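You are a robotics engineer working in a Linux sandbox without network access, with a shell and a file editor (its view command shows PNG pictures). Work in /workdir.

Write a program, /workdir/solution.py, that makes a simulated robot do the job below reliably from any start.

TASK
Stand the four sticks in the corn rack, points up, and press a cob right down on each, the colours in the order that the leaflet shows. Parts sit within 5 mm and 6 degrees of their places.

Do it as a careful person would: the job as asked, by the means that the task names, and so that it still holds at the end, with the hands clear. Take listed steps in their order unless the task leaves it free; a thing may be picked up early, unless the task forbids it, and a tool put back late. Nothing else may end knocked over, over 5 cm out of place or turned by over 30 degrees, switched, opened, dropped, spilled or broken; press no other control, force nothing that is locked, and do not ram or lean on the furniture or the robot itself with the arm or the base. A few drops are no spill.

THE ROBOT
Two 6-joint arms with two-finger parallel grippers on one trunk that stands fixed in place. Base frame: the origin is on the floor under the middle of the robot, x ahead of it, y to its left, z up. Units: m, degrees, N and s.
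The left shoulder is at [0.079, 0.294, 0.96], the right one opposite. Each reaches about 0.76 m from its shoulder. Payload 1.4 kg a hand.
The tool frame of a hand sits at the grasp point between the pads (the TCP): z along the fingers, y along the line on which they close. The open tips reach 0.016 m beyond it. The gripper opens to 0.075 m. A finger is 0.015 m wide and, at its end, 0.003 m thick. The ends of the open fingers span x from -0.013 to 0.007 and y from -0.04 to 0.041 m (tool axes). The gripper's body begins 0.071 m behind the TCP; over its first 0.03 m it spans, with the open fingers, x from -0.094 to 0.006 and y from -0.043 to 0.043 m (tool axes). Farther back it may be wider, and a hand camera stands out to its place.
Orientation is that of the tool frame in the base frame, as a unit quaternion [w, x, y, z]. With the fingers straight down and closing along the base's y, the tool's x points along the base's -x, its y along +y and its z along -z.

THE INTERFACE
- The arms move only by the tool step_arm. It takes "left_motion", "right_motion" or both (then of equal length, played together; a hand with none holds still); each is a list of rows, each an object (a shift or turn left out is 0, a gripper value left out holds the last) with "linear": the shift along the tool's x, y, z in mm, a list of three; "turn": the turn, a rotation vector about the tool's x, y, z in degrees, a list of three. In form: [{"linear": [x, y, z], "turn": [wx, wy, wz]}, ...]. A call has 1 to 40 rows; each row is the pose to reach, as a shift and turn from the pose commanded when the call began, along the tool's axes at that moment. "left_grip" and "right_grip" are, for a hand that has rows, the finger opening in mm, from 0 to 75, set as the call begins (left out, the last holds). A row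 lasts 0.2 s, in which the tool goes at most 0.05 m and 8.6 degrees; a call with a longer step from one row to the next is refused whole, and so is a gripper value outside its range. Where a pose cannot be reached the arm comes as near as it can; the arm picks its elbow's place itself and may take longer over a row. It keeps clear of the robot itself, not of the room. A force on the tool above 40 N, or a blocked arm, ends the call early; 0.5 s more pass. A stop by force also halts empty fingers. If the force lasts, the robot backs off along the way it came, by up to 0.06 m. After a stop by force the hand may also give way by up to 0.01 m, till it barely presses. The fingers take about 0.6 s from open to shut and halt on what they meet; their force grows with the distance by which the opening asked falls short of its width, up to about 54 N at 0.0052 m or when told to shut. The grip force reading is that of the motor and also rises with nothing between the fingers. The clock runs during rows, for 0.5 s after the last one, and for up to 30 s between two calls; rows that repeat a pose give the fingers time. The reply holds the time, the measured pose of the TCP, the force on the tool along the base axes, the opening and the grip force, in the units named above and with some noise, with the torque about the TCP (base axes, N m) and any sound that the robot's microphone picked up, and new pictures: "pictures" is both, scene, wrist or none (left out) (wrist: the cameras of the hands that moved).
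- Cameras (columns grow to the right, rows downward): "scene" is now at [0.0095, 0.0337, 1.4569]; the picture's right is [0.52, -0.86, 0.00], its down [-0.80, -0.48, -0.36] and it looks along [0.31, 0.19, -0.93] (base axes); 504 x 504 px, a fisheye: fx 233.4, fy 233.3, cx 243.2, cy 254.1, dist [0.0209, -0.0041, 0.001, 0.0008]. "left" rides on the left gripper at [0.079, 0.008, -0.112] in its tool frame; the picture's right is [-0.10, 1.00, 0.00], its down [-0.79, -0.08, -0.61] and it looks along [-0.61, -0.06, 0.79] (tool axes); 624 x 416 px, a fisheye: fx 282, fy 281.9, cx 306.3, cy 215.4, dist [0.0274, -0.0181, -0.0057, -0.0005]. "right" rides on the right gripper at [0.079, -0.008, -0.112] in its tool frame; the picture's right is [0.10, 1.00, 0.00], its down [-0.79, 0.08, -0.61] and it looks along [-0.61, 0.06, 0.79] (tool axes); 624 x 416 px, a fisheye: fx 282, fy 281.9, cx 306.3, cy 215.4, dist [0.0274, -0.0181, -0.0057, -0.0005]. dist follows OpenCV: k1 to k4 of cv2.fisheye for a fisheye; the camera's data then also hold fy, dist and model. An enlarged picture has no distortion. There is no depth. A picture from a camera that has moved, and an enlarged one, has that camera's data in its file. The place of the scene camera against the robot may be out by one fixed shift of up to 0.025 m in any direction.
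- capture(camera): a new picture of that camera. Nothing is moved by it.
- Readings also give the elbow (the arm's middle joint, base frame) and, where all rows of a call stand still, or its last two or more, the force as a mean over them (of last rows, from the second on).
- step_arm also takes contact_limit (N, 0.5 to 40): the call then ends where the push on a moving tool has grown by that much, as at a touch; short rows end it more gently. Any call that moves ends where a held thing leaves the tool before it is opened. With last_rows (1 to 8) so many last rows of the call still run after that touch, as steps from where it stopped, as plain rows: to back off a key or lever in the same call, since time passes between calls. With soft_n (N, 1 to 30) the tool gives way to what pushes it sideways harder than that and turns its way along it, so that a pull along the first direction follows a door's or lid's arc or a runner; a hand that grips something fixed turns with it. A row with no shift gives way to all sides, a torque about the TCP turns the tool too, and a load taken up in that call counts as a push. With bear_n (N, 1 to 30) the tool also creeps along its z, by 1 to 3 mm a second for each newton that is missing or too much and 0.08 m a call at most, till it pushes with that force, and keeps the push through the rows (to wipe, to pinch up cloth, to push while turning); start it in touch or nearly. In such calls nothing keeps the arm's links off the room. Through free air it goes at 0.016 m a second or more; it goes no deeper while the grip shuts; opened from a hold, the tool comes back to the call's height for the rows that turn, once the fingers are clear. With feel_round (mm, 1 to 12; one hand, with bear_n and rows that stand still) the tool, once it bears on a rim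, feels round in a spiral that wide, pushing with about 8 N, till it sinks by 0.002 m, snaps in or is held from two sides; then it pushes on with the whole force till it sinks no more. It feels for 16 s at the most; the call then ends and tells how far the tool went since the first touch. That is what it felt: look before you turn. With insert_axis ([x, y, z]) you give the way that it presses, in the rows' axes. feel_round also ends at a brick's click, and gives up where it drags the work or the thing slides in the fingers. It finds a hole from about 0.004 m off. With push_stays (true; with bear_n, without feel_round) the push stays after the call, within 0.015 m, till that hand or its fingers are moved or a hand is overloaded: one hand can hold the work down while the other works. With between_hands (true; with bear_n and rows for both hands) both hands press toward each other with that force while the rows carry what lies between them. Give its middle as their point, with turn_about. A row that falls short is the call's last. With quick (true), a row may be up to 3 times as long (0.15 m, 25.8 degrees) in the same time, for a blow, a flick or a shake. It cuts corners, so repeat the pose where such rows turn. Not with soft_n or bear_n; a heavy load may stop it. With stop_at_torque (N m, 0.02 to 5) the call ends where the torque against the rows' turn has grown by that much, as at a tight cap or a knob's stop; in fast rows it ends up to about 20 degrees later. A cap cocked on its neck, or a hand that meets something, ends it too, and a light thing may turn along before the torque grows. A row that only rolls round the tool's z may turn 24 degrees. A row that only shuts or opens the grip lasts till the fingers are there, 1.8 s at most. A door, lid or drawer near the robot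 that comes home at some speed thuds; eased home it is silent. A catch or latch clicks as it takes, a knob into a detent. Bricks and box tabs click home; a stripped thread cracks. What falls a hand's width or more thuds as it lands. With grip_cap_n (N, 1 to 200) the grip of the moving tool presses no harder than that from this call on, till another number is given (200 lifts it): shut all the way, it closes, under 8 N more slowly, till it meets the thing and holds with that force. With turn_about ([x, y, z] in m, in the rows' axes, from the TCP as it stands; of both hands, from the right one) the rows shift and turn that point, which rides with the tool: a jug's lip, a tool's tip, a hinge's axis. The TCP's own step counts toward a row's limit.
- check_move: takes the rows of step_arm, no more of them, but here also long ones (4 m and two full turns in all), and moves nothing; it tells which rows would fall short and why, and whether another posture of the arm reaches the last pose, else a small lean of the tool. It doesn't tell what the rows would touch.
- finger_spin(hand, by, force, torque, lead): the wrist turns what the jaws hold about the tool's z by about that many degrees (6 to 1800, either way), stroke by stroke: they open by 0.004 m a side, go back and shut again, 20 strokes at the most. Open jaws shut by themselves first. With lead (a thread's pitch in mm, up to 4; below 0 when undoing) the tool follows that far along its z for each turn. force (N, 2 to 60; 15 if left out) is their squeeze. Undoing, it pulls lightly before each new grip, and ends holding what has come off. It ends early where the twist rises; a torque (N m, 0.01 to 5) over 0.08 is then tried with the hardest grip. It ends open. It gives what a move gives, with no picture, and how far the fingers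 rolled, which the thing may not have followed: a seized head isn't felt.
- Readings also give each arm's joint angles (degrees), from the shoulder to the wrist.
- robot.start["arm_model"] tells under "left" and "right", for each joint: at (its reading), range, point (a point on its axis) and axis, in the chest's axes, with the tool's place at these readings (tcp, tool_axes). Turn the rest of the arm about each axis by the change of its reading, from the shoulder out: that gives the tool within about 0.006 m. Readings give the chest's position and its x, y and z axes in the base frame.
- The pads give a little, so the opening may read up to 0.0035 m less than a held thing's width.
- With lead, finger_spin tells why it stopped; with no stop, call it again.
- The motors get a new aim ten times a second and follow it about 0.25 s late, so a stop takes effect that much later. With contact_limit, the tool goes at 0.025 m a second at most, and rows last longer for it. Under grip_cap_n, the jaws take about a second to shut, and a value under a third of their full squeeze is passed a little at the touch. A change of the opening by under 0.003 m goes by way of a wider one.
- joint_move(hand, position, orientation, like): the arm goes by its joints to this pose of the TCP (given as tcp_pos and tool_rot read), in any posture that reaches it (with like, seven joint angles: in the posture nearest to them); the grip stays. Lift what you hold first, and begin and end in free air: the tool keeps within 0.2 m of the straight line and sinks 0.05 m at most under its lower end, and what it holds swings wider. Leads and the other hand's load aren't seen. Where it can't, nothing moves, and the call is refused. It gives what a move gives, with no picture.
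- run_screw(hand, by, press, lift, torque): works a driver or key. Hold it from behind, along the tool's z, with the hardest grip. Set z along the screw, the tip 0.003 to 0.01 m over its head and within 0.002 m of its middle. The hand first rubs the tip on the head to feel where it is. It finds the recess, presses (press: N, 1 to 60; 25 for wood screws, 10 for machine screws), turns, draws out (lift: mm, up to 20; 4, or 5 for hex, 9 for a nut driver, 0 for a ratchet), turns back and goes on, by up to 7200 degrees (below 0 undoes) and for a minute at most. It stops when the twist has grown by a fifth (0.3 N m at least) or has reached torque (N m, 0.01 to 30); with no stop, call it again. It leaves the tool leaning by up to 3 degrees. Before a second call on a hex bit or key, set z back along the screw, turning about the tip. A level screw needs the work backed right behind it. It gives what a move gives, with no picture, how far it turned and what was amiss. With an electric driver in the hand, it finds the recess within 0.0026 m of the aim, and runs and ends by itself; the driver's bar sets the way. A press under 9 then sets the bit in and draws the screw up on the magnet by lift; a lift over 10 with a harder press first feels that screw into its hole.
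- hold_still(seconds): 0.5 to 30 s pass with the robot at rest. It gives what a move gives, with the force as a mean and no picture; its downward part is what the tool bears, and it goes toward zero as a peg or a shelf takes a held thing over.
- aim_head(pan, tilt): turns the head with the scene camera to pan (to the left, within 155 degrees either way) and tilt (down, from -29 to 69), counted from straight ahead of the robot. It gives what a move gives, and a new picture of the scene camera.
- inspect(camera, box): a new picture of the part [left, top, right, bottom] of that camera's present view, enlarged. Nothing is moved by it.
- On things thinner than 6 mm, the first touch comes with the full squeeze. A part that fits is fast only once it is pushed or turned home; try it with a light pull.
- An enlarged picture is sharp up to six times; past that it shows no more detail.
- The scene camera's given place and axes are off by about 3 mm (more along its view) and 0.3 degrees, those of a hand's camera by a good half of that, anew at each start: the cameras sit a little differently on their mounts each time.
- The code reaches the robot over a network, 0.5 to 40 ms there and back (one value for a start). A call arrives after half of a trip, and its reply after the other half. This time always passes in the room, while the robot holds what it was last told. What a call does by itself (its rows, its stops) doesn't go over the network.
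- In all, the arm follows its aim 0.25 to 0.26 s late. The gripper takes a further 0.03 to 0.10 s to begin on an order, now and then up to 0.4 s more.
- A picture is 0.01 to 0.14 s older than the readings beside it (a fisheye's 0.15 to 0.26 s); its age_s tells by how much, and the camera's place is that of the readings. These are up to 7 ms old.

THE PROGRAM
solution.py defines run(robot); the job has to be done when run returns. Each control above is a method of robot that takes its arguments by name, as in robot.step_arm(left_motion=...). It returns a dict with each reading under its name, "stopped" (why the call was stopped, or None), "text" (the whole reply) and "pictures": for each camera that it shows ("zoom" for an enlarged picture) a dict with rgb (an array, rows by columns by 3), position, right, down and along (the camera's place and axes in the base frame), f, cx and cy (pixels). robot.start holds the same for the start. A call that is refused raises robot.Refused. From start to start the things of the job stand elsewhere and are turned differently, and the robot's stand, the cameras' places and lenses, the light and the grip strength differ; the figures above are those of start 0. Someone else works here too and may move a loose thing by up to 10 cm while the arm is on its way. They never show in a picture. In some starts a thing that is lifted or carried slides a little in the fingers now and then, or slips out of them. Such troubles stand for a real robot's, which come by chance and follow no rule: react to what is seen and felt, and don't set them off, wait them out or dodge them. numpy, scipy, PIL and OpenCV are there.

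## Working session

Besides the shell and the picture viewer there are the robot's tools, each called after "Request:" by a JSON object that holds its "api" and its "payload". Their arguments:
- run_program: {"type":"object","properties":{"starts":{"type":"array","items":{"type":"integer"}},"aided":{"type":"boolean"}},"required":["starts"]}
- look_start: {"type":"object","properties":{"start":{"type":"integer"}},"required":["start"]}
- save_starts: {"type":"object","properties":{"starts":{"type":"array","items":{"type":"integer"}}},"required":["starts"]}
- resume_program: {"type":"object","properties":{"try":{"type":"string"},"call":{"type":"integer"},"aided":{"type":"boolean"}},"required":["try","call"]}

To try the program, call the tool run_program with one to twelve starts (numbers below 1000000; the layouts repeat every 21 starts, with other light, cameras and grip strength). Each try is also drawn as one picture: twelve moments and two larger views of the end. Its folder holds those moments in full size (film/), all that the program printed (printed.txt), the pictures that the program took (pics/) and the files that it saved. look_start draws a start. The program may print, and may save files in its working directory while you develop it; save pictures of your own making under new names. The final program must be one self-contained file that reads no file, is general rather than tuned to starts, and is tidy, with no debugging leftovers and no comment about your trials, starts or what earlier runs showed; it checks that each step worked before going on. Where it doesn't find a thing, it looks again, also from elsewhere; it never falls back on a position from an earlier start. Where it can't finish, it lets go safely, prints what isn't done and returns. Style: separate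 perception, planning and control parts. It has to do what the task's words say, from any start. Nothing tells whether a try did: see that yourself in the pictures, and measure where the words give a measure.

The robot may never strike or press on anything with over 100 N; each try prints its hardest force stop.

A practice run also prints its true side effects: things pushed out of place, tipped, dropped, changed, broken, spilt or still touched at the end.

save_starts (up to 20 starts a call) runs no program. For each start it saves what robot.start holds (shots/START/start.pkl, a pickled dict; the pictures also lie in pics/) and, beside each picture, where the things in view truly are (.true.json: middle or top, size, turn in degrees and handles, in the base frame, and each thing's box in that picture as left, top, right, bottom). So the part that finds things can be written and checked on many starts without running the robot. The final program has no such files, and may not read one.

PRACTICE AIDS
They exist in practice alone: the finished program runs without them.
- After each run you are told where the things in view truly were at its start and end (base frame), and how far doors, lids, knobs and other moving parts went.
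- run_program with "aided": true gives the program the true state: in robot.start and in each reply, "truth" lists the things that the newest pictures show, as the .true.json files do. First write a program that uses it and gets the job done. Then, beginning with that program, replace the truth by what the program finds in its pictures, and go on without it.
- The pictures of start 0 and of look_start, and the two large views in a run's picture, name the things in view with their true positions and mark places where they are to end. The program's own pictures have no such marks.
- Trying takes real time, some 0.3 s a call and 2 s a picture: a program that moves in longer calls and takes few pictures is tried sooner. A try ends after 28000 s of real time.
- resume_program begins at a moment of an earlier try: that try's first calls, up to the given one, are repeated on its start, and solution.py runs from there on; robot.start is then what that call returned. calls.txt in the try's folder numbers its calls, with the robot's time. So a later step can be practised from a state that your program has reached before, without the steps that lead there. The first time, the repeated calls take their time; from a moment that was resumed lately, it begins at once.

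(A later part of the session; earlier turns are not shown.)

```bash
cd /workdir; ls; ls dev dev/parts runs; wc -l dev/parts/* dev/base.py; cat dev/parts/10_geometry.py dev/parts/20_things.py
```

```text
dev
pics
runs
shots
solution.py
start0
tab.py
dev:
base.py
c6.py
cal.pkl
cal2.pkl
calfit.py
calfit2.py
calfit3.py
calfit4.py
calfit5.py
exp1.py
exp2.py
exp3.py
exp4.py
feas.py
kin0.py
layouts.py
mont.py
parts
rackfit0.py
rackfit1.py
t_cal.py

dev/parts:
10_geometry.py
20_things.py
30_view.py

runs:
002_start1
004_start0
005_start0
006_start12
006_start17
006_start6
007_start6
007_start7
008_start0
008_start1
008_start10
008_start18
008_start2
008_start20
008_start3
008_start5
008_start9
  188 dev/parts/10_geometry.py
   15 dev/parts/20_things.py
  314 dev/parts/30_view.py
   93 dev/base.py
  610 total
"""Stand four sticks in the corn rack and press a cob down on each, in the leaflet's order.

The arms' readings are too rough for the job, so the program first calibrates both arms and
all cameras on the rack. Every part is picked up lying, passed between the hands where that
gives a better hold, and guided into place under the eyes of both hand cameras.

Parts: geometry and kinematics, perception, planning, control. Lengths are in metres and
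angles in radians; poses are 4 x 4 matrices in the base frame.
"""
import itertools
from dataclasses import dataclass, field, replace

import cv2
import numpy as np
from scipy import ndimage
from scipy.optimize import least_squares
from scipy.spatial.transform import Rotation

# ======================================================================================
# Geometry and kinematics
# ======================================================================================

DEG = np.pi / 180
X, Y, Z = np.eye(3)
HANDS = ("left", "right")
SIGN = {"left": 1.0, "right": -1.0}
OTHER = {"left": "right", "right": "left"}


class Trouble(Exception):
    """A step did not work."""


def unit(v):
    return v / np.maximum(np.linalg.norm(v, axis=-1, keepdims=True), 1e-12)


def angle_between(a, b):
    return np.arccos(np.clip(np.sum(unit(a) * unit(b), -1), -1, 1))


def heading(angle):
    return np.stack([np.cos(angle), np.sin(angle), np.zeros_like(angle)], -1)


def turn(axis, angle):
    """Rotation about coordinate axis 0, 1 or 2, for one angle or an array of them."""
    angle = np.asarray(angle, float)
    i, j = (axis + 1) % 3, (axis + 2) % 3
    rot = np.zeros(angle.shape + (3, 3))
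    rot[..., axis, axis] = 1
    rot[..., i, i] = rot[..., j, j] = np.cos(angle)
    rot[..., j, i] = np.sin(angle)
    rot[..., i, j] = -rot[..., j, i]
    return rot


def pose_of(position, rot=np.eye(3)):
    position = np.asarray(position, float)
    pose = np.zeros(np.broadcast_shapes(position.shape[:-1], rot.shape[:-2]) + (4, 4))
    pose[..., :3, :3], pose[..., :3, 3], pose[..., 3, 3] = rot, position, 1
    return pose


def inverse(pose):
    rot = np.swapaxes(pose[..., :3, :3], -1, -2)
    return pose_of(-(rot @ pose[..., :3, 3:])[..., 0], rot)


def apply(pose, points):
    """Points carried by one pose, or by each of an array of poses."""
    points = np.asarray(points, float)
    if points.ndim == 1:
        return pose[..., :3, :3] @ points + pose[..., :3, 3]
    return points @ np.swapaxes(pose[..., :3, :3], -1, -2) + pose[..., None, :3, 3]


def shifted(pose, shift):
    return pose_of(pose[..., :3, 3] + shift, pose[..., :3, :3])


def nudge(six):
    """The pose that six numbers stand for: a shift and a rotation vector."""
    return pose_of(six[..., :3], Rotation.from_rotvec(six[..., 3:]).as_matrix())


def difference(a, b):
    """The six numbers that lead from pose a to pose b, in a's axes."""
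    step = inverse(a) @ b
    return np.concatenate([step[..., :3, 3], Rotation.from_matrix(step[..., :3, :3]).as_rotvec()], -1)


def between(a, b, fractions):
    return a @ nudge(np.outer(fractions, difference(a, b)))


def swing(a, b):
    """The smallest rotation that takes direction a to direction b."""
    return Rotation.from_rotvec(unit(np.cross(a, b)) * angle_between(a, b)).as_matrix()


def slopes(function, at, step=1e-5):
    """Numerical derivative of a vector function, one column for each argument."""
    base = function(at)
    return np.stack([(function(at + step * e) - base) / step for e in np.eye(len(at))], -1)


# Joints are counted as: azimuth, shoulder, elbow, wrist pitch, wrist yaw, roll.
# At zero the upper arm is upright, and the forearm and the tool point ahead.
ARM_ROOT = {hand: np.array([0.06, 0.3 * SIGN[hand], 0.96]) for hand in HANDS}
SHOULDER_OFFSET, UPPER_ARM, WRIST_LINK = 0.02, 0.264, 0.074
FOREARM = np.array([0.245, 0.0, 0.06])
WRIST_TO_TCP = np.array([0.044, 0.0, 0.1663])
TOOL_AT_ZERO = np.array([[0.0, 0.0, 1.0], [0.0, 1.0, 0.0], [-1.0, 0.0, 0.0]])
ELBOW_STRAIGHT = -np.arctan2(FOREARM[0], FOREARM[2])
JOINT_LOW = np.array([-100 * DEG, -60 * DEG, ELBOW_STRAIGHT, -88 * DEG, -88 * DEG, -118 * DEG])
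JOINT_HIGH = np.array([100, 118, 85, 88, 88, 118]) * DEG


def tool_axes(azimuth, pitch, roll=0.0):
    """Tool orientation: pointing to the azimuth, down by the pitch, camera underneath at no roll."""
    return turn(2, azimuth) @ turn(1, pitch) @ turn(0, roll) @ TOOL_AT_ZERO


def joints_from_reading(hand, degrees):
    a, s = np.array(degrees, float) * DEG, SIGN[hand]
    return np.array([-s * a[0], a[1], a[3] - np.pi / 2, a[4], s * (a[5] - np.pi / 2), -s * a[6]])


def link_frames(hand, q):
    """Frames at the shoulder, the elbow, the wrist's pitch joint, its yaw joint, and the tool."""
    base = turn(2, q[..., 0])
    upper = base @ turn(1, q[..., 1])
    fore = upper @ turn(1, q[..., 2])
    wrist = fore @ turn(1, q[..., 3])
    palm = wrist @ turn(2, q[..., 4])
    tool = palm @ turn(0, q[..., 5]) @ TOOL_AT_ZERO
    shoulder_at = ARM_ROOT[hand] + base[..., 0] * SHOULDER_OFFSET
    elbow_at = shoulder_at + upper[..., 2] * UPPER_ARM
    wrist_at = elbow_at + fore @ FOREARM
    palm_at = wrist_at + wrist[..., 0] * WRIST_LINK
    return (pose_of(shoulder_at, upper), pose_of(elbow_at, fore), pose_of(wrist_at, wrist),
            pose_of(palm_at, palm), pose_of(palm_at + tool @ WRIST_TO_TCP, tool))


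def forward(hand, q):
    return link_frames(hand, q)[-1]


def solve_joints(hand, pose):
    """Joint angles for a tool pose; beyond its reach the elbow comes out straight."""
    rot = pose[..., :3, :3]
    palm = pose[..., :3, 3] - rot @ WRIST_TO_TCP - ARM_ROOT[hand]
    azimuth = np.arctan2(palm[..., 1], palm[..., 0])
    m = turn(2, -azimuth) @ rot @ TOOL_AT_ZERO.T
    pitch = np.arctan2(-m[..., 2, 0], m[..., 0, 0])
    out = np.hypot(palm[..., 0], palm[..., 1]) - SHOULDER_OFFSET - WRIST_LINK * np.cos(pitch)
    up = palm[..., 2] + WRIST_LINK * np.sin(pitch)
    a, b = UPPER_ARM, np.linalg.norm(FOREARM)
    bend = np.arccos(np.clip((out ** 2 + up ** 2 - a * a - b * b) / (2 * a * b), -1, 1))
    shoulder = np.arctan2(out, up) - np.arctan2(b * np.sin(bend), a + b * np.cos(bend))
    elbow = bend + ELBOW_STRAIGHT
    wrist = (pitch - shoulder - elbow + np.pi) % (2 * np.pi) - np.pi
    return np.stack([azimuth, shoulder, elbow, wrist, np.arcsin(np.clip(m[..., 1, 0], -1, 1)),
                     np.arctan2(-m[..., 1, 2], m[..., 1, 1])], -1)


def joint_room(q):
    """How far the joints are from their limits; a nearly straight elbow counts as at its limit."""
    room = np.minimum(q - JOINT_LOW, JOINT_HIGH - q)
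    room[..., 2] = np.minimum(room[..., 2], q[..., 2] - ELBOW_STRAIGHT - 9 * DEG)
    return room.min(-1)


def gravity_torques(hand, q):
    """Rough torque of the arm's own weight on each joint, in N m."""
    shoulder, elbow, wrist, palm, tool = link_frames(hand, q)
    at = [f[..., :3, 3] for f in (shoulder, elbow, wrist, palm)]
    masses = ((1.5, (at[0] + at[1]) / 2), (1.0, (at[1] + at[2]) / 2), (0.5, at[3]),
              (1.0, at[3] + 0.066 * tool[..., :3, 2]))
    axes = (shoulder[..., :3, 1],) * 3 + (palm[..., :3, 2],)
    torques = np.zeros(q.shape)
    for j in range(4):
        moment = sum(mass * np.cross(centre - at[j], -9.81 * Z) for mass, centre in masses[j:])
        torques[..., j + 1] = np.sum(axes[j] * moment, -1)
    return torques


# ======================================================================================
# The things of the job
# ======================================================================================

TABLE_HEIGHT_GUESS = 0.74

# The rack's frame lies on the table under its middle; x runs along the holes, from left
# to right for someone who faces the label.
RACK_HALF = np.array([0.145, 0.055])
RACK_HEIGHT = 0.045
RACK_CORNERS = np.array([[sx * RACK_HALF[0], sy * RACK_HALF[1], z] for z in (RACK_HEIGHT, 0.0)
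                         for sx, sy in ((-1, -1), (1, -1), (1, 1), (-1, 1))])
RACK_HOLES = np.array([[x, 0.0, RACK_HEIGHT] for x in (-0.105, -0.035, 0.035, 0.105)])
```

```bash
cd /workdir; cat dev/parts/30_view.py; cat dev/base.py; cat dev/t_cal.py
```

```text
# ======================================================================================
# Perception: pictures, the rack, calibration
# ======================================================================================

def camera_pose(picture):
    axes = np.array([picture["right"], picture["down"], picture["along"]], float).T
    return pose_of(picture["position"], Rotation.from_matrix(axes).as_matrix())


def fisheye_pixels(lens, local):
    """Where points, given in a fisheye camera's frame, lie in its picture."""
    off_axis = np.hypot(local[:, 0], local[:, 1])
    theta = np.arctan2(off_axis, local[:, 2])
    bent = theta * (1 + sum(k * theta ** (2 * i + 2) for i, k in enumerate(lens["dist"])))
    scale = (bent / np.maximum(off_axis, 1e-9))[:, None] * [lens["f"], lens["fy"]]
    return local[:, :2] * scale + [lens["cx"], lens["cy"]]


class View:
    """An enlarged picture, which has no distortion, with the best known pose of its camera."""

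    def __init__(self, camera, picture, joints):
        self.camera, self.joints = camera, joints
        self.raw = np.asarray(picture["rgb"], np.float32)
        self.rgb = cv2.GaussianBlur(self.raw, (0, 0), 0.8)
        self.focal, self.centre = picture["f"], np.array([picture["cx"], picture["cy"]])
        self.read_pose = self.pose = camera_pose(picture)
        self.doubt = np.eye(6)      # covariance of the pose, in the camera's axes

    @property
    def eye(self):
        return self.pose[:3, 3]

    def project(self, points, pose=None):
        pose = self.pose if pose is None else pose
        local = (points - pose[:3, 3]) @ pose[:3, :3]
        return self.centre + self.focal * local[..., :2] / np.maximum(local[..., 2:], 1e-3)

    def rays(self, pixels):
        flat = (np.asarray(pixels, float) - self.centre) / self.focal
        return unit(np.concatenate([flat, np.ones(flat.shape[:-1] + (1,))], -1) @ self.pose[:3, :3].T)

    def on_level(self, pixels, height):
        rays = self.rays(pixels)
        return self.eye + rays * (height - self.eye[2]) / np.minimum(rays[..., 2:], -1e-3)

    def sample(self, pixels, image=None):
        """The image at these pixels; NaN outside the picture."""
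        image = self.rgb if image is None else image
        where = [pixels[..., 1], pixels[..., 0]]
        if image.ndim == 2:
            return ndimage.map_coordinates(image, where, order=1, cval=np.nan)
        return np.stack([self.sample(pixels, image[..., k]) for k in range(3)], -1)


def greenness(rgb):
    return (rgb[..., 1] - rgb[..., 0]) / (rgb.sum(-1) + 30)


def peaks(scores, places):
    """Place and height of each row's highest score, refined by a parabola; NaN at a row's end."""
    scores = np.nan_to_num(scores, nan=-1e9)
    best = scores.argmax(1)
    k = np.clip(best, 1, scores.shape[1] - 2)
    a, b, c = (scores[np.arange(len(k)), k + d] for d in (-1, 0, 1))
    place = places[k] + (places[1] - places[0]) * 0.5 * (a - c) / np.minimum(a - 2 * b + c, -1e-9)
    return np.where((best == k) & (np.minimum(a, c) > -1e8), place, np.nan), b


@dataclass
class Marks:
    """Points of a model with where a picture shows them, each known along one direction."""
    points: np.ndarray
    pixels: np.ndarray
    normals: np.ndarray
    weights: np.ndarray

    def misses(self, view, camera):
        return np.sum((view.project(self.points, camera) - self.pixels) * self.normals, -1)

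    @staticmethod
    def join(marks):
        return Marks(*(np.concatenate(column) for column in zip(*(vars(m).values() for m in marks))))


@dataclass
class RackSight:
    """The pose of a camera in the rack's frame, as one picture gives it."""
    view: View
    camera: np.ndarray
    information: np.ndarray
    holes: int


def rack_edges(eye):
    """Corner pairs of the rack's visible edges, and whether each lies on its outline."""
    faces = [eye[1] < -RACK_HALF[1], eye[0] > RACK_HALF[0], eye[1] > RACK_HALF[1], eye[0] < -RACK_HALF[0]]
    for i in range(4):
        j = (i + 1) % 4
        yield i, j, not faces[i]
        if faces[i]:
            yield i + 4, j + 4, True
        if faces[i] != faces[j]:
            yield j, j + 4, True


def mark_rack_edges(view, camera, reach):
    """Look for the rack's edges within so many pixels of where this camera pose puts them."""
    middle = view.project(RACK_CORNERS.mean(0), camera)
    steps = np.arange(-reach - 1, reach + 1.01, 0.5)
    marks, sought = [], 0
    for i, j, outline in rack_edges(camera[:3, 3]):
        ends = RACK_CORNERS[[i, j]]
        points = np.linspace(*ends, int(np.linalg.norm(ends[1] - ends[0]) / 0.004))[1:-1]
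        pixels = view.project(points, camera)
        normal = unit((pixels[-1] - pixels[0])[::-1] * [1, -1])
        normal = normal * np.sign(normal @ (pixels[0] - middle))
        colours = view.sample(pixels[:, None] + steps[:, None] * normal)
        green = greenness(colours)
        if reach > 4:
            offsets, strength = peaks(green[:, :-4] - green[:, 4:], steps[2:-2])
            good = outline & (strength > 0.06) & (np.nan_to_num(green).max(1) > 0.09)
        else:
            contrast = colours[:, :2].mean(1) - colours[:, -2:].mean(1)
            level = np.sum(colours * contrast[:, None], -1)
            offsets, _ = peaks(level[:, :-2] - level[:, 2:], steps[1:-1])
            beyond = green[:, 0] - green[:, -1] > 0.04 if outline else green[:, -1] > 0.08
            good = (green[:, 0] > 0.08) & beyond & (np.linalg.norm(contrast, axis=1) > 6)
        good &= np.isfinite(offsets)
        count = good.sum()
        sought += np.isfinite(green[:, len(steps) // 2]).sum()
        if count >= 3:
            error = 0.25 if j < 4 else 0.5      # pixels; the foot lies in shadow
            marks.append(Marks(points[good], pixels[good] + offsets[good, None] * normal,
                               np.tile(normal, (count, 1)), np.full(count, 1 / error / np.sqrt(count / 3))))
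    return marks, sought


def mark_rack_holes(view, camera, holes):
    """The middles of those of the given holes that the picture shows empty."""
    marks = []
    ring = heading(np.linspace(0, 2 * np.pi, 24, endpoint=False))
    for hole in RACK_HOLES[list(holes)]:
        outline = view.project(hole + 0.008 * ring, camera)
        around = view.sample(outline)
        if not np.all(greenness(around) > 0.06):
            continue
        mask = np.zeros(view.raw.shape[:2], np.uint8)
        cv2.fillConvexPoly(mask, np.round(outline).astype(np.int32), 1)
        pixels = np.argwhere(mask)[:, ::-1]
        dark = np.clip((0.85 - view.raw[mask > 0, 1] / np.median(around[:, 1])) / 0.35, 0, 1)
        if dark.sum() > max(3, 0.08 * len(dark)):
            middle = dark @ pixels / dark.sum()
            marks.append(Marks(np.tile(hole, (2, 1)), np.tile(middle, (2, 1)), np.eye(2), np.full(2, 4.0)))
    return marks


def aim_at_rack(view, camera, reach):
    """Turn a camera pose so that the rack's outline covers as much green as it can."""
    shrink = 4
    green = cv2.resize(np.clip(greenness(view.rgb) / 0.06 - 1, -1, 1), None, fx=1 / shrink, fy=1 / shrink,
                       interpolation=cv2.INTER_AREA)
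    pad = int(reach / shrink) + 1
    shape = np.zeros(green.shape, np.float32)
    corners = view.project(RACK_CORNERS, camera)
    cv2.fillConvexPoly(shape, cv2.convexHull(np.round(corners / shrink).astype(np.int32)), 1)
    shape -= 0.5 * (cv2.dilate(shape, np.ones((7, 7))) - shape)
    score = cv2.matchTemplate(np.pad(green, pad), shape, cv2.TM_CCORR)
    shift = (np.array(cv2.minMaxLoc(score)[3]) - pad) * shrink
    before, after = (np.append((p - view.centre) / view.focal, 1) for p in (corners.mean(0), corners.mean(0) + shift))
    return camera @ pose_of(np.zeros(3), swing(after, before))


def sight_rack(view, rack, doubt, holes=range(4)):
    """Fit the rack in a view, given its rough pose and the doubt of the camera's pose against it."""
    start = inverse(rack) @ view.pose
    whiten = np.linalg.inv(np.linalg.cholesky(doubt))
    moves = slopes(lambda six: view.project(RACK_CORNERS.mean(0), start @ nudge(six)), np.zeros(6))
    reach = 3.5 * np.sqrt(np.trace(moves @ doubt @ moves.T)) + 4
    camera = aim_at_rack(view, start, reach) if reach > 25 else start
    for span in [r for r in (24, 14, 8) if r < 1.5 * reach] + [5, 3, 3]:
        marks, sought = mark_rack_edges(view, camera, span)
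        found = mark_rack_holes(view, camera, holes) if span <= 5 else []
        if len(marks) < 2:
            return None
        marks = Marks.join(marks + found)
        scale = max(span / 4, 0.7)

        def residuals(six):
            misses = marks.misses(view, start @ nudge(six))
            robust = np.sign(misses) * scale * np.sqrt(np.log1p((misses / scale) ** 2))
            return np.concatenate([robust * marks.weights * 0.7 / scale, whiten @ six])

        camera = start @ nudge(least_squares(residuals, difference(start, camera), x_scale=0.01, max_nfev=12).x)
    close = np.abs(marks.misses(view, camera)) < 1.0
    if close.sum() < max(30, 0.4 * sought) or close.mean() < 0.75:
        return None
    change = slopes(lambda six: (marks.misses(view, camera @ nudge(six)) * marks.weights)[close], np.zeros(6))
    return RackSight(view, camera, change.T @ change, len(found))


def spot_rack(view, table):
    """Rough pose of the rack from the largest green patch of a view, or None."""
    mask = cv2.morphologyEx((greenness(view.rgb) > 0.09).astype(np.uint8), cv2.MORPH_OPEN, np.ones((5, 5)))
    count, labels, stats, _ = cv2.connectedComponentsWithStats(mask)
    if count < 2:
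        return None
    pixels = np.argwhere(labels == 1 + stats[1:, cv2.CC_STAT_AREA].argmax())[:, ::-1]
    flat = view.on_level(pixels, table + 0.6 * RACK_HEIGHT)[:, :2]
    middle, size, tilt = cv2.minAreaRect(flat.astype(np.float32))
    if not 1.2 * RACK_HALF[0] < max(size) < 3 * RACK_HALF[0]:
        return None
    yaw = (tilt + (0 if size[0] > size[1] else 90)) * DEG
    return pose_of([*middle, table], turn(2, yaw))


def label_side(sights):
    """Positive if the label is on the rack's -y face, negative if it is on the other one."""
    vote = 0.0
    along, up = np.meshgrid(np.linspace(-0.035, 0.035, 30), np.linspace(0.014, 0.032, 8))
    for sight, side in itertools.product(sights, (-1, 1)):
        points = np.stack([along, np.full_like(up, side * RACK_HALF[1]), up], -1).reshape(-1, 3)
        facing = side * unit(sight.camera[:3, 3] - points.mean(0))[1]
        if facing < 0.2:
            continue
        green = greenness(sight.view.sample(sight.view.project(points, sight.camera))).reshape(up.shape)
        if np.isfinite(green).all() and (green > 0.05).mean() > 0.15:
            strokes = np.abs(np.diff((green > 0.05).astype(float), axis=1)).sum(1).mean()
            vote -= side * facing * np.clip(strokes / 3 - 1, -1, 1)
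    return vote


class Calibration:
    """What the readings don't tell: each joint's offset and give, and each camera's true seat."""

    PLAY = np.array([0.15, 0.05, 0.05, 0.08, 0.1, 0.1]) * DEG       # differs from move to move
    ARM_MEAN = np.r_[np.zeros(6), np.array([0, 0.04, 0.07, 0.27, 0.3, 0]) * DEG, np.zeros(6)]
    ARM_SPREAD = np.r_[np.full(6, 2.2 * DEG), np.array([0.001, 0.04, 0.04, 0.12, 0.25, 0.001]) * DEG,
                       np.full(3, 0.0015), np.full(3, 0.2 * DEG)]
    SCENE_SPREAD = np.r_[np.full(3, 0.015), np.full(3, 0.3 * DEG)]
    RACK_SPREAD = np.array([0.1, 0.1, 0.005, 0.3])
    SLOTS = {"left": slice(0, 18), "right": slice(18, 36), "scene": slice(36, 42), "rack": slice(42, 46)}

    def __init__(self):
        self.mean = np.r_[self.ARM_MEAN, self.ARM_MEAN, np.zeros(6), 0, 0, TABLE_HEIGHT_GUESS, 0]
        self.spread = np.r_[self.ARM_SPREAD, self.ARM_SPREAD, self.SCENE_SPREAD, self.RACK_SPREAD]
        self.values = self.mean.copy()
        self.covariance = np.diag(self.spread ** 2)
        self.sights = []

    def joint_errors(self, hand, q, values=None):
        own = (self.values if values is None else values)[self.SLOTS[hand]]
        return own[:6] + own[6:12] * gravity_torques(hand, q)

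    def camera(self, view, values=None, play=0.0):
        """True pose of a view's camera."""
        own = (self.values if values is None else values)[self.SLOTS[view.camera]]
        if view.camera == "scene":
            return shifted(view.read_pose, own[:3]) @ nudge(np.r_[np.zeros(3), own[3:]])
        hand, q = view.camera, view.joints
        read, true = forward(hand, np.array([q, q + self.joint_errors(hand, q, values) + play]))
        return true @ inverse(read) @ view.read_pose @ nudge(own[12:])

    def rack(self, values=None):
        x, y, z, yaw = (self.values if values is None else values)[self.SLOTS["rack"]]
        return pose_of([x, y, z], turn(2, yaw))

    def play_doubt(self, view):
        """Covariance of a camera's pose that is left after any calibration."""
        floor = np.diag(np.r_[np.full(3, 0.0002), np.full(3, 0.02 * DEG)] ** 2)
        if view.camera == "scene":
            return floor
        pose = self.camera(view)
        moves = slopes(lambda play: difference(pose, self.camera(view, play=play)), np.zeros(6)) * self.PLAY
        return moves @ moves.T + floor

    def against_rack(self, view, values):
        return inverse(self.rack(values)) @ self.camera(view, values)

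    def doubt_against_rack(self, view):
        pose = self.against_rack(view, self.values)
        moves = slopes(lambda values: difference(pose, self.against_rack(view, values)), self.values)
        return moves @ self.covariance @ moves.T + self.play_doubt(view)

    def restart_rack(self, rack):
        """Take the rack to stand near this pose, keeping all that is known of the robot."""
        slot = self.SLOTS["rack"]
        self.values[slot] = [*rack[:3, 3], np.arctan2(rack[1, 0], rack[0, 0])]
        free = [slot.start, slot.start + 1, slot.start + 3]
        self.covariance[free, :] = self.covariance[:, free] = 0
        self.covariance[free, free] = np.array([0.02, 0.02, 5 * DEG]) ** 2
        self.mean, self.prior, self.sights = self.values.copy(), self.covariance.copy(), []

    def learn(self, sight):
        """Add a sight of the rack and solve again; returns how badly the sight fits the others."""
        doubt = np.linalg.inv(sight.information + 1e-3 * np.eye(6)) + self.play_doubt(sight.view)
        sights = self.sights + [(sight, np.linalg.inv(np.linalg.cholesky(doubt)))]
        whiten = np.linalg.inv(np.linalg.cholesky(self.prior))

        def residuals(values):
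            misses = [w @ difference(s.camera, self.against_rack(s.view, values)) for s, w in sights]
            return np.concatenate(misses + [whiten @ (values - self.mean)])

        values = self.values
        for _ in range(3 if len(sights) < 4 or sight.view.camera != sights[-2][0].view.camera else 1):
            change = slopes(residuals, values)
            covariance = np.linalg.inv(change.T @ change)
            values = values - covariance @ change.T @ residuals(values)
        misfit = np.sum(residuals(values) ** 2) - np.sum(np.delete(residuals(self.values), np.s_[6 * len(self.sights):6 * len(sights)]) ** 2)
        if misfit < 60:
            self.sights, self.values, self.covariance = sights, values, covariance
        return misfit


import numpy as np, pickle, cv2, time
from scipy.spatial.transform import Rotation as Rot
np.set_printoptions(precision=4,suppress=True,linewidth=180)
def quat2R(q): return Rot.from_quat([q[1],q[2],q[3],q[0]]).as_matrix()
def R2quat(R):
    x,y,z,w=Rot.from_matrix(R).as_quat(); return [float(w),float(x),float(y),float(z)]
def rx(a): c,s=np.cos(a),np.sin(a); return np.array([[1,0,0],[0,c,-s],[0,s,c]])
def ry(a): c,s=np.cos(a),np.sin(a); return np.array([[c,0,s],[0,1,0],[-s,0,c]])
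def rz(a): c,s=np.cos(a),np.sin(a); return np.array([[c,-s,0],[s,c,0],[0,0,1]])
D=np.radians
R0=np.array([[0,0,1.],[0,1,0],[-1,0,0]])
SIDE={'left':1,'right':-1}
def tool(az,pitch,roll=0): return rz(D(az))@ry(D(pitch))@rx(D(roll))@R0
# canonical joints: azimuth, shoulder, elbow, wrist pitch, wrist yaw, roll
LO=D([-100,-88,2-90,-88,-88,-118]);HI=D([100,118,175-90,88,88,118])
def canon(h,ang):
    a=D(np.array(ang,float)); s=SIDE[h]
    return np.array([-s*a[0],a[1],a[3]-np.pi/2,a[4],s*(a[5]-np.pi/2),-s*a[6]])
def fk(h,q,full=False):
    R=rz(q[0]); p0=np.array([0.06,0.3*SIDE[h],0.96]); p1=p0+R@[0.02,0,0]
    R=R@ry(q[1]); p2=p1+R@[0,0,0.264]
    R=R@ry(q[2]); p3=p2+R@[0.245,0,0.06]
    R=R@ry(q[3]); p4=p3+R@[0.074,0,0]
    R=R@rz(q[4])@rx(q[5]); p=p4+R@[0.1663,0,-0.044]
    return (p,R@R0,[p0,p1,p2,p3,p4]) if full else (p,R@R0)
def ik(h,p,R):
    w=p-R@[0.044,0,0.1663]-[0.06,0.3*SIDE[h],0.96]
    q0=np.arctan2(w[1],w[0]); M=rz(-q0)@R@R0.T
    q4=np.arcsin(np.clip(M[1,0],-1,1)); pit=np.arctan2(-M[2,0],M[0,0]); q5=np.arctan2(-M[1,2],M[1,1])
    r=np.hypot(w[0],w[1])-0.02-0.074*np.cos(pit); z=w[2]+0.074*np.sin(pit)
    d=np.hypot(r,z); a,b=0.264,np.hypot(.245,.06)
    c=(d*d-a*a-b*b)/(2*a*b); bend=np.arccos(np.clip(c,-1,1))
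    q1=np.arctan2(r,z)-np.arctan2(b*np.sin(bend),a+b*np.cos(bend))
    q2=bend-np.arctan2(.245,.06)
    q3=(pit-q1-q2+np.pi)%(2*np.pi)-np.pi
    q=np.array([q0,q1,q2,q3,q4,q5])
    return q, a+b-d, np.degrees(min((q-LO).min(),(HI-q).min()))
class Arm:
    def __init__(s,robot):
        s.r=robot; s.last=robot.start
        s.cmd={h:s.pose(h) for h in SIDE}
    def pose(s,h): return np.array(s.last[h+'_tcp_pos']),quat2R(s.last[h+'_tool_rot'])
    def q(s,h): return canon(h,s.last[h+'_joint angles'])
    def rows(s,h,poses):
        p0,Rc=s.cmd[h]
        return [{'linear':[float(v) for v in Rc.T@(p-p0)*1000],'turn':[float(v) for v in Rot.from_matrix(Rc.T@R).as_rotvec(degrees=True)]} for p,R in poses]
    def line(s,h,p,R,step=0.03,turn=6,n=None):
        p0,Rc=s.cmd[h]; p=np.array(p,float); rv=Rot.from_matrix(Rc.T@R).as_rotvec()
        n=n or max(1,int(np.ceil(max(np.linalg.norm(p-p0)/step,np.degrees(np.linalg.norm(rv))/turn))))
        return [(p0+(p-p0)*(i+1)/n,Rc@Rot.from_rotvec(rv*(i+1)/n).as_matrix()) for i in range(n)]
    def jline(s,h,p,R):
        qa=ik(h,*s.cmd[h])[0]; qb=ik(h,np.array(p,float),R)[0]
        for n in range(1,80):
            P=[fk(h,qa+(qb-qa)*i/n) for i in range(n+1)]
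            if all(np.linalg.norm(a[0]-b[0])<0.035 and Rot.from_matrix(a[1].T@b[1]).magnitude()<D(7) for a,b in zip(P,P[1:])): break
        return P[1:]
    def play(s,h,poses,grip=None,**kw):
        while poses:
            part,poses=poses[:40],poses[40:]
            a={h+'_motion':s.rows(h,part)}
            if grip is not None: a[h+'_grip']=grip
            r=s.r.step_arm(**a,**kw); s.last=r
            s.cmd[h]=part[-1]
            if r['stopped']:
                print('STOP',r['stopped']); s.cmd[h]=s.pose(h); break
        return r
    def move(s,h,p,R=None,step=0.03,hold=0,**kw):
        P=s.line(h,p,s.cmd[h][1] if R is None else R,step); return s.play(h,P+P[-1:]*hold,**kw)
    def jmove(s,h,p,R,hold=0,**kw):
        P=s.jline(h,p,R); return s.play(h,P+P[-1:]*hold,**kw)
    def grip(s,h,w,n=4,**kw): return s.play(h,[s.cmd[h]]*n,grip=w,**kw)
def cam_project(c,P):
    P=np.atleast_2d(P)-c['position']; x,y,z=P@c['right'],P@c['down'],P@c['along']
    if c.get('model')=='fisheye':
        r=np.hypot(x,y); t=np.arctan2(r,z); k=c['dist']; td=t*(1+k[0]*t**2+k[1]*t**4+k[2]*t**6+k[3]*t**8)
        return np.c_[c['cx']+c['f']*td*x/r,c['cy']+c['fy']*td*y/r]
    return np.c_[c['cx']+c['f']*x/z,c['cy']+c['f']*y/z]
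CAMP={'left':np.array([0.079,0.008,-0.112]),'right':np.array([0.079,-0.008,-0.112])}
def look_pose(h,target,dist,az,el,off=15,roll=0):
    """camera at dist from target, sight az / el (down); target off degrees toward the picture's top"""
    sight=np.array([np.cos(D(el))*np.cos(D(az)),np.cos(D(el))*np.sin(D(az)),-np.sin(D(el))])
    R=tool(az,el+37.7-off); R=Rot.from_rotvec(sight*D(roll)).as_matrix()@R
    return np.array(target)-sight*dist-R@CAMP[h],R
def handcam(A,h):
    c=dict(A.r.start['pictures'][h]); p0=np.array(A.r.start[h+'_tcp_pos']); Ra=quat2R(A.r.start[h+'_tool_rot'])
    p,R=A.pose(h); M=R@Ra.T
    c['position']=p+M@(c['position']-p0)
    for k in ('right','down','along'): c[k]=M@c[k]
    return c
def zoom(A,h,P,w,cam=None):
    c=cam or handcam(A,h); H,W=c['rgb'].shape[:2]
    u,v=cam_project(c,np.array(P))[0]; u=np.clip(u,w,W-w); v=np.clip(v,w,H-w)
    return A.r.inspect(camera=h,box=[int(u-w),int(v-w),int(u+w),int(v+w)])
import glob,pickle,time
for f in sorted(glob.glob('parts/[1-3]*.py')): exec(open(f).read())
np.set_printoptions(precision=2,suppress=True,linewidth=200)
import json
from PIL import Image
def loadpic(f):
    j=json.load(open(f.replace('.png','.json'))); j['rgb']=np.array(Image.open(f).convert('RGB')); return j
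for s in (6,12,17):
    log=pickle.load(open(f'../runs/006_start{s}/log.pkl','rb')); cal=Calibration()
    v=View('scene',loadpic(sorted(glob.glob(f'../runs/006_start{s}/pics/*zoom.png'))[0]),None)
    rack=spot_rack(v,0.74); cal.restart_rack(rack); v.pose=cal.camera(v)
    sg=sight_rack(v,cal.rack(),cal.doubt_against_rack(v)); print('scene',sg.holes,cal.learn(sg),cal.values[36:]*1000)
    t0=time.time()
    for i in list(range(0,8))+list(range(31,39))+list(range(8,14))+list(range(40,46)):
        e=log[i]; h=e['h']; v=View(h,e['pic'],joints_from_reading(h,e['r'][h+'_joint angles'])); v.pose=cal.camera(v)
        sg=sight_rack(v,cal.rack(),cal.doubt_against_rack(v))
        if sg is None: print(i,'none'); continue
        P=np.array([0,0,0.045]); miss=(apply(inverse(sg.camera),P)-apply(inverse(cal.against_rack(v,cal.values)),P))*1000
        m=cal.learn(sg) if (i<8 or 30<i<39) else -1
        print(i,h[0],sg.holes,'miss',miss,'rot',difference(sg.camera,cal.against_rack(v,cal.values))[3:]/DEG,'chi %.1f'%m)
    print('t',time.time()-t0,'rack',cal.values[42:45]*1000,cal.values[45]/DEG,'scene',cal.values[36:39]*1000,cal.values[39:42]/DEG,'label',label_side([a for a,_ in cal.sights]))
    for k in (0,18): print(cal.values[k:k+12]/DEG,cal.values[k+12:k+15]*1000,cal.values[k+15:k+18]/DEG)
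    print('sd',np.sqrt(np.diag(cal.covariance))[[12,13,14,42,43,44]]*1000)
```

```bash
cd /workdir; cat dev/exp4.py; cat dev/exp3.py; cat dev/layouts.py; cat dev/mont.py; python3 -c "
import json,glob
for f in sorted(glob.glob('shots/7/pics/*scene.true.json')): print(open(f).read())
"
```

```text
def run(robot):
    A=Arm(robot); log=[]
    A.jmove('left',[0.24,0.42,1.0],tool(25,85))
    A.jmove('right',[0.24,-0.3,1.0],tool(0,85),hold=3)
    r=robot.aim_head(pan=0,tilt=48); c=r['pictures']['scene']; log.append(r)
    log.append(zoom(A,'scene',[0.62,0,0.76],120,c))
    for P,w in (([0.66,0.07,0.76],62),([0.49,0.17,0.76],66),([0.5,-0.17,0.76],62),([0.82,-0.17,0.87],70)):
        log.append(zoom(A,'scene',P,w,c))
    for t in r['truth']:
        if 'leaflet' in t['name']: print(t)
    pickle.dump(log,open('log.pkl','wb'))
def run(robot):
    A=Arm(robot); log=[]
    for h,p,R in (('left',[0.66,0.2,0.98],tool(-10,25)),('right',[0.5,-0.2,0.9],tool(0,88))):
        A.jmove(h,p,R,hold=5)
        q0=ik(h,np.array(p),R)[0]; cur=0
        seq=list(np.arange(1,9)*0.4)+list(3.2-np.arange(1,13)*0.4)+list(-1.6+np.arange(1,9)*0.4)+[1.6,1.6,-3,3,-3,3,0]
        for k,v in enumerate(seq):
            n=1 if k<30 else (2 if k<32 else 10)
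            r=A.play(h,[fk(h,q0+D(cur+(v-cur)*(i+1)/n)) for i in range(n)]); cur=v
            print(h[0],'%5.1f'%v,(np.degrees(ik(h,*A.pose(h))[0]-q0)-v).round(2),r[h+'_force'])
        r=robot.hold_still(seconds=5); A.last=r
        print('held',(np.degrees(ik(h,*A.pose(h))[0]-q0)-v).round(2),r[h+'_force'])
        A.jmove(h,[0.27,0.3*SIDE[h],1.0],tool(0,80))
import json,numpy as np
def layout(s):
    T={}
    for k in (s,s+21,s+42):
        for c in ['scene','left','right']:
            try: L=json.load(open(f'/workdir/shots/{k}/pics/000_{c}.true.json'))['things']
            except: continue
            for t in L: T[(t['name'],tuple(t['centre']))]=t
    o={'sticks':[],'cobs':{}}
    for t in T.values():
        y=np.radians(t['yaw']); c=np.array(t['centre'])
        if t['name']=='corn rack': o['rack']=(c,y); o['holes']=[np.array([c[0]+k*np.cos(y),c[1]+k*np.sin(y),0.785]) for k in (-.105,-.035,.035,.105)]
        elif t['name']=='corn stick': o['sticks'].append((c,y+np.pi/2))
        elif 'corn cob' in t['name']: o['cobs'][t['name'].split()[0]]=(c,y+np.pi/2)
    o['sticks'].sort(key=lambda a:-a[0][1])
    return o
import sys
from PIL import Image, ImageDraw
def mont(files,out='/workdir/pics/m1.png',cols=3,size=504):
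    rows=(len(files)+cols-1)//cols
    W=Image.new('RGB',(size*cols,size*rows))
    for i,f in enumerate(files):
        im=Image.open(f).convert('RGB'); k=size/max(im.size); im=im.resize((int(im.size[0]*k),int(im.size[1]*k)),Image.LANCZOS)
        ImageDraw.Draw(im).text((3,3),f.split('/')[-1],fill=(0,255,255))
        W.paste(im,((i%cols)*size,(i//cols)*size))
    W.save(out)
if __name__=='__main__':
    mont(sys.argv[3:],cols=int(sys.argv[1]),size=int(sys.argv[2]))
{"time_s": 0.0, "things": [{"name": "corn rack", "centre": [0.582, 0.124, 0.762], "size": [0.29, 0.11, 0.045], "yaw": -84.0, "tilt": 0, "foot_top_z": [0.74, 0.785], "box": [160, 277, 237, 315]}, {"name": "corn stick", "centre": [0.408, -0.084, 0.759], "size": [0.007, 0.007, 0.13], "yaw": -72.0, "tilt": 90, "foot_top_z": [0.756, 0.763]}, {"name": "corn stick", "centre": [0.419, -0.116, 0.759], "size": [0.007, 0.007, 0.13], "yaw": -72.0, "tilt": 90, "foot_top_z": [0.756, 0.763]}, {"name": "corn stick", "centre": [0.429, -0.149, 0.759], "size": [0.007, 0.007, 0.13], "yaw": -72.0, "tilt": 90, "foot_top_z": [0.756, 0.763]}, {"name": "corn stick", "centre": [0.439, -0.181, 0.759], "size": [0.007, 0.007, 0.13], "yaw": -72.0, "tilt": 90, "foot_top_z": [0.756, 0.763], "box": [278, 316, 292, 338]}, {"name": "yellow corn cob", "centre": [0.396, 0.182, 0.765], "size": [0.044, 0.043, 0.15], "yaw": -89.0, "tilt": 90, "foot_top_z": [0.744, 0.787], "box": [170, 317, 189, 360]}, {"name": "purple corn cob", "centre": [0.394, 0.336, 0.765], "size": [0.044, 0.043, 0.15], "yaw": -89.0, "tilt": 90, "foot_top_z": [0.744, 0.787], "box": [127, 316, 150, 359]}, {"name": "white corn cob", "centre": [0.397, 0.105, 0.765], "size": [0.044, 0.043, 0.15], "yaw": -89.0, "tilt": 90, "foot_top_z": [0.744, 0.787], "box": [193, 317, 210, 359]},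 {"name": "red corn cob", "centre": [0.395, 0.259, 0.765], "size": [0.044, 0.043, 0.15], "yaw": -89.0, "tilt": 90, "foot_top_z": [0.744, 0.787], "box": [148, 317, 168, 359]}, {"name": "cob tray", "centre": [0.395, 0.221, 0.747], "size": [0.33, 0.19, 0.014], "yaw": -89.0, "tilt": 0, "foot_top_z": [0.74, 0.754], "box": [120, 310, 219, 370]}, {"name": "stick rest", "centre": [0.421, -0.133, 0.748], "size": [0.14, 0.1, 0.016], "yaw": -72.0, "tilt": 0, "foot_top_z": [0.74, 0.756], "box": [249, 312, 294, 348]}]}
```

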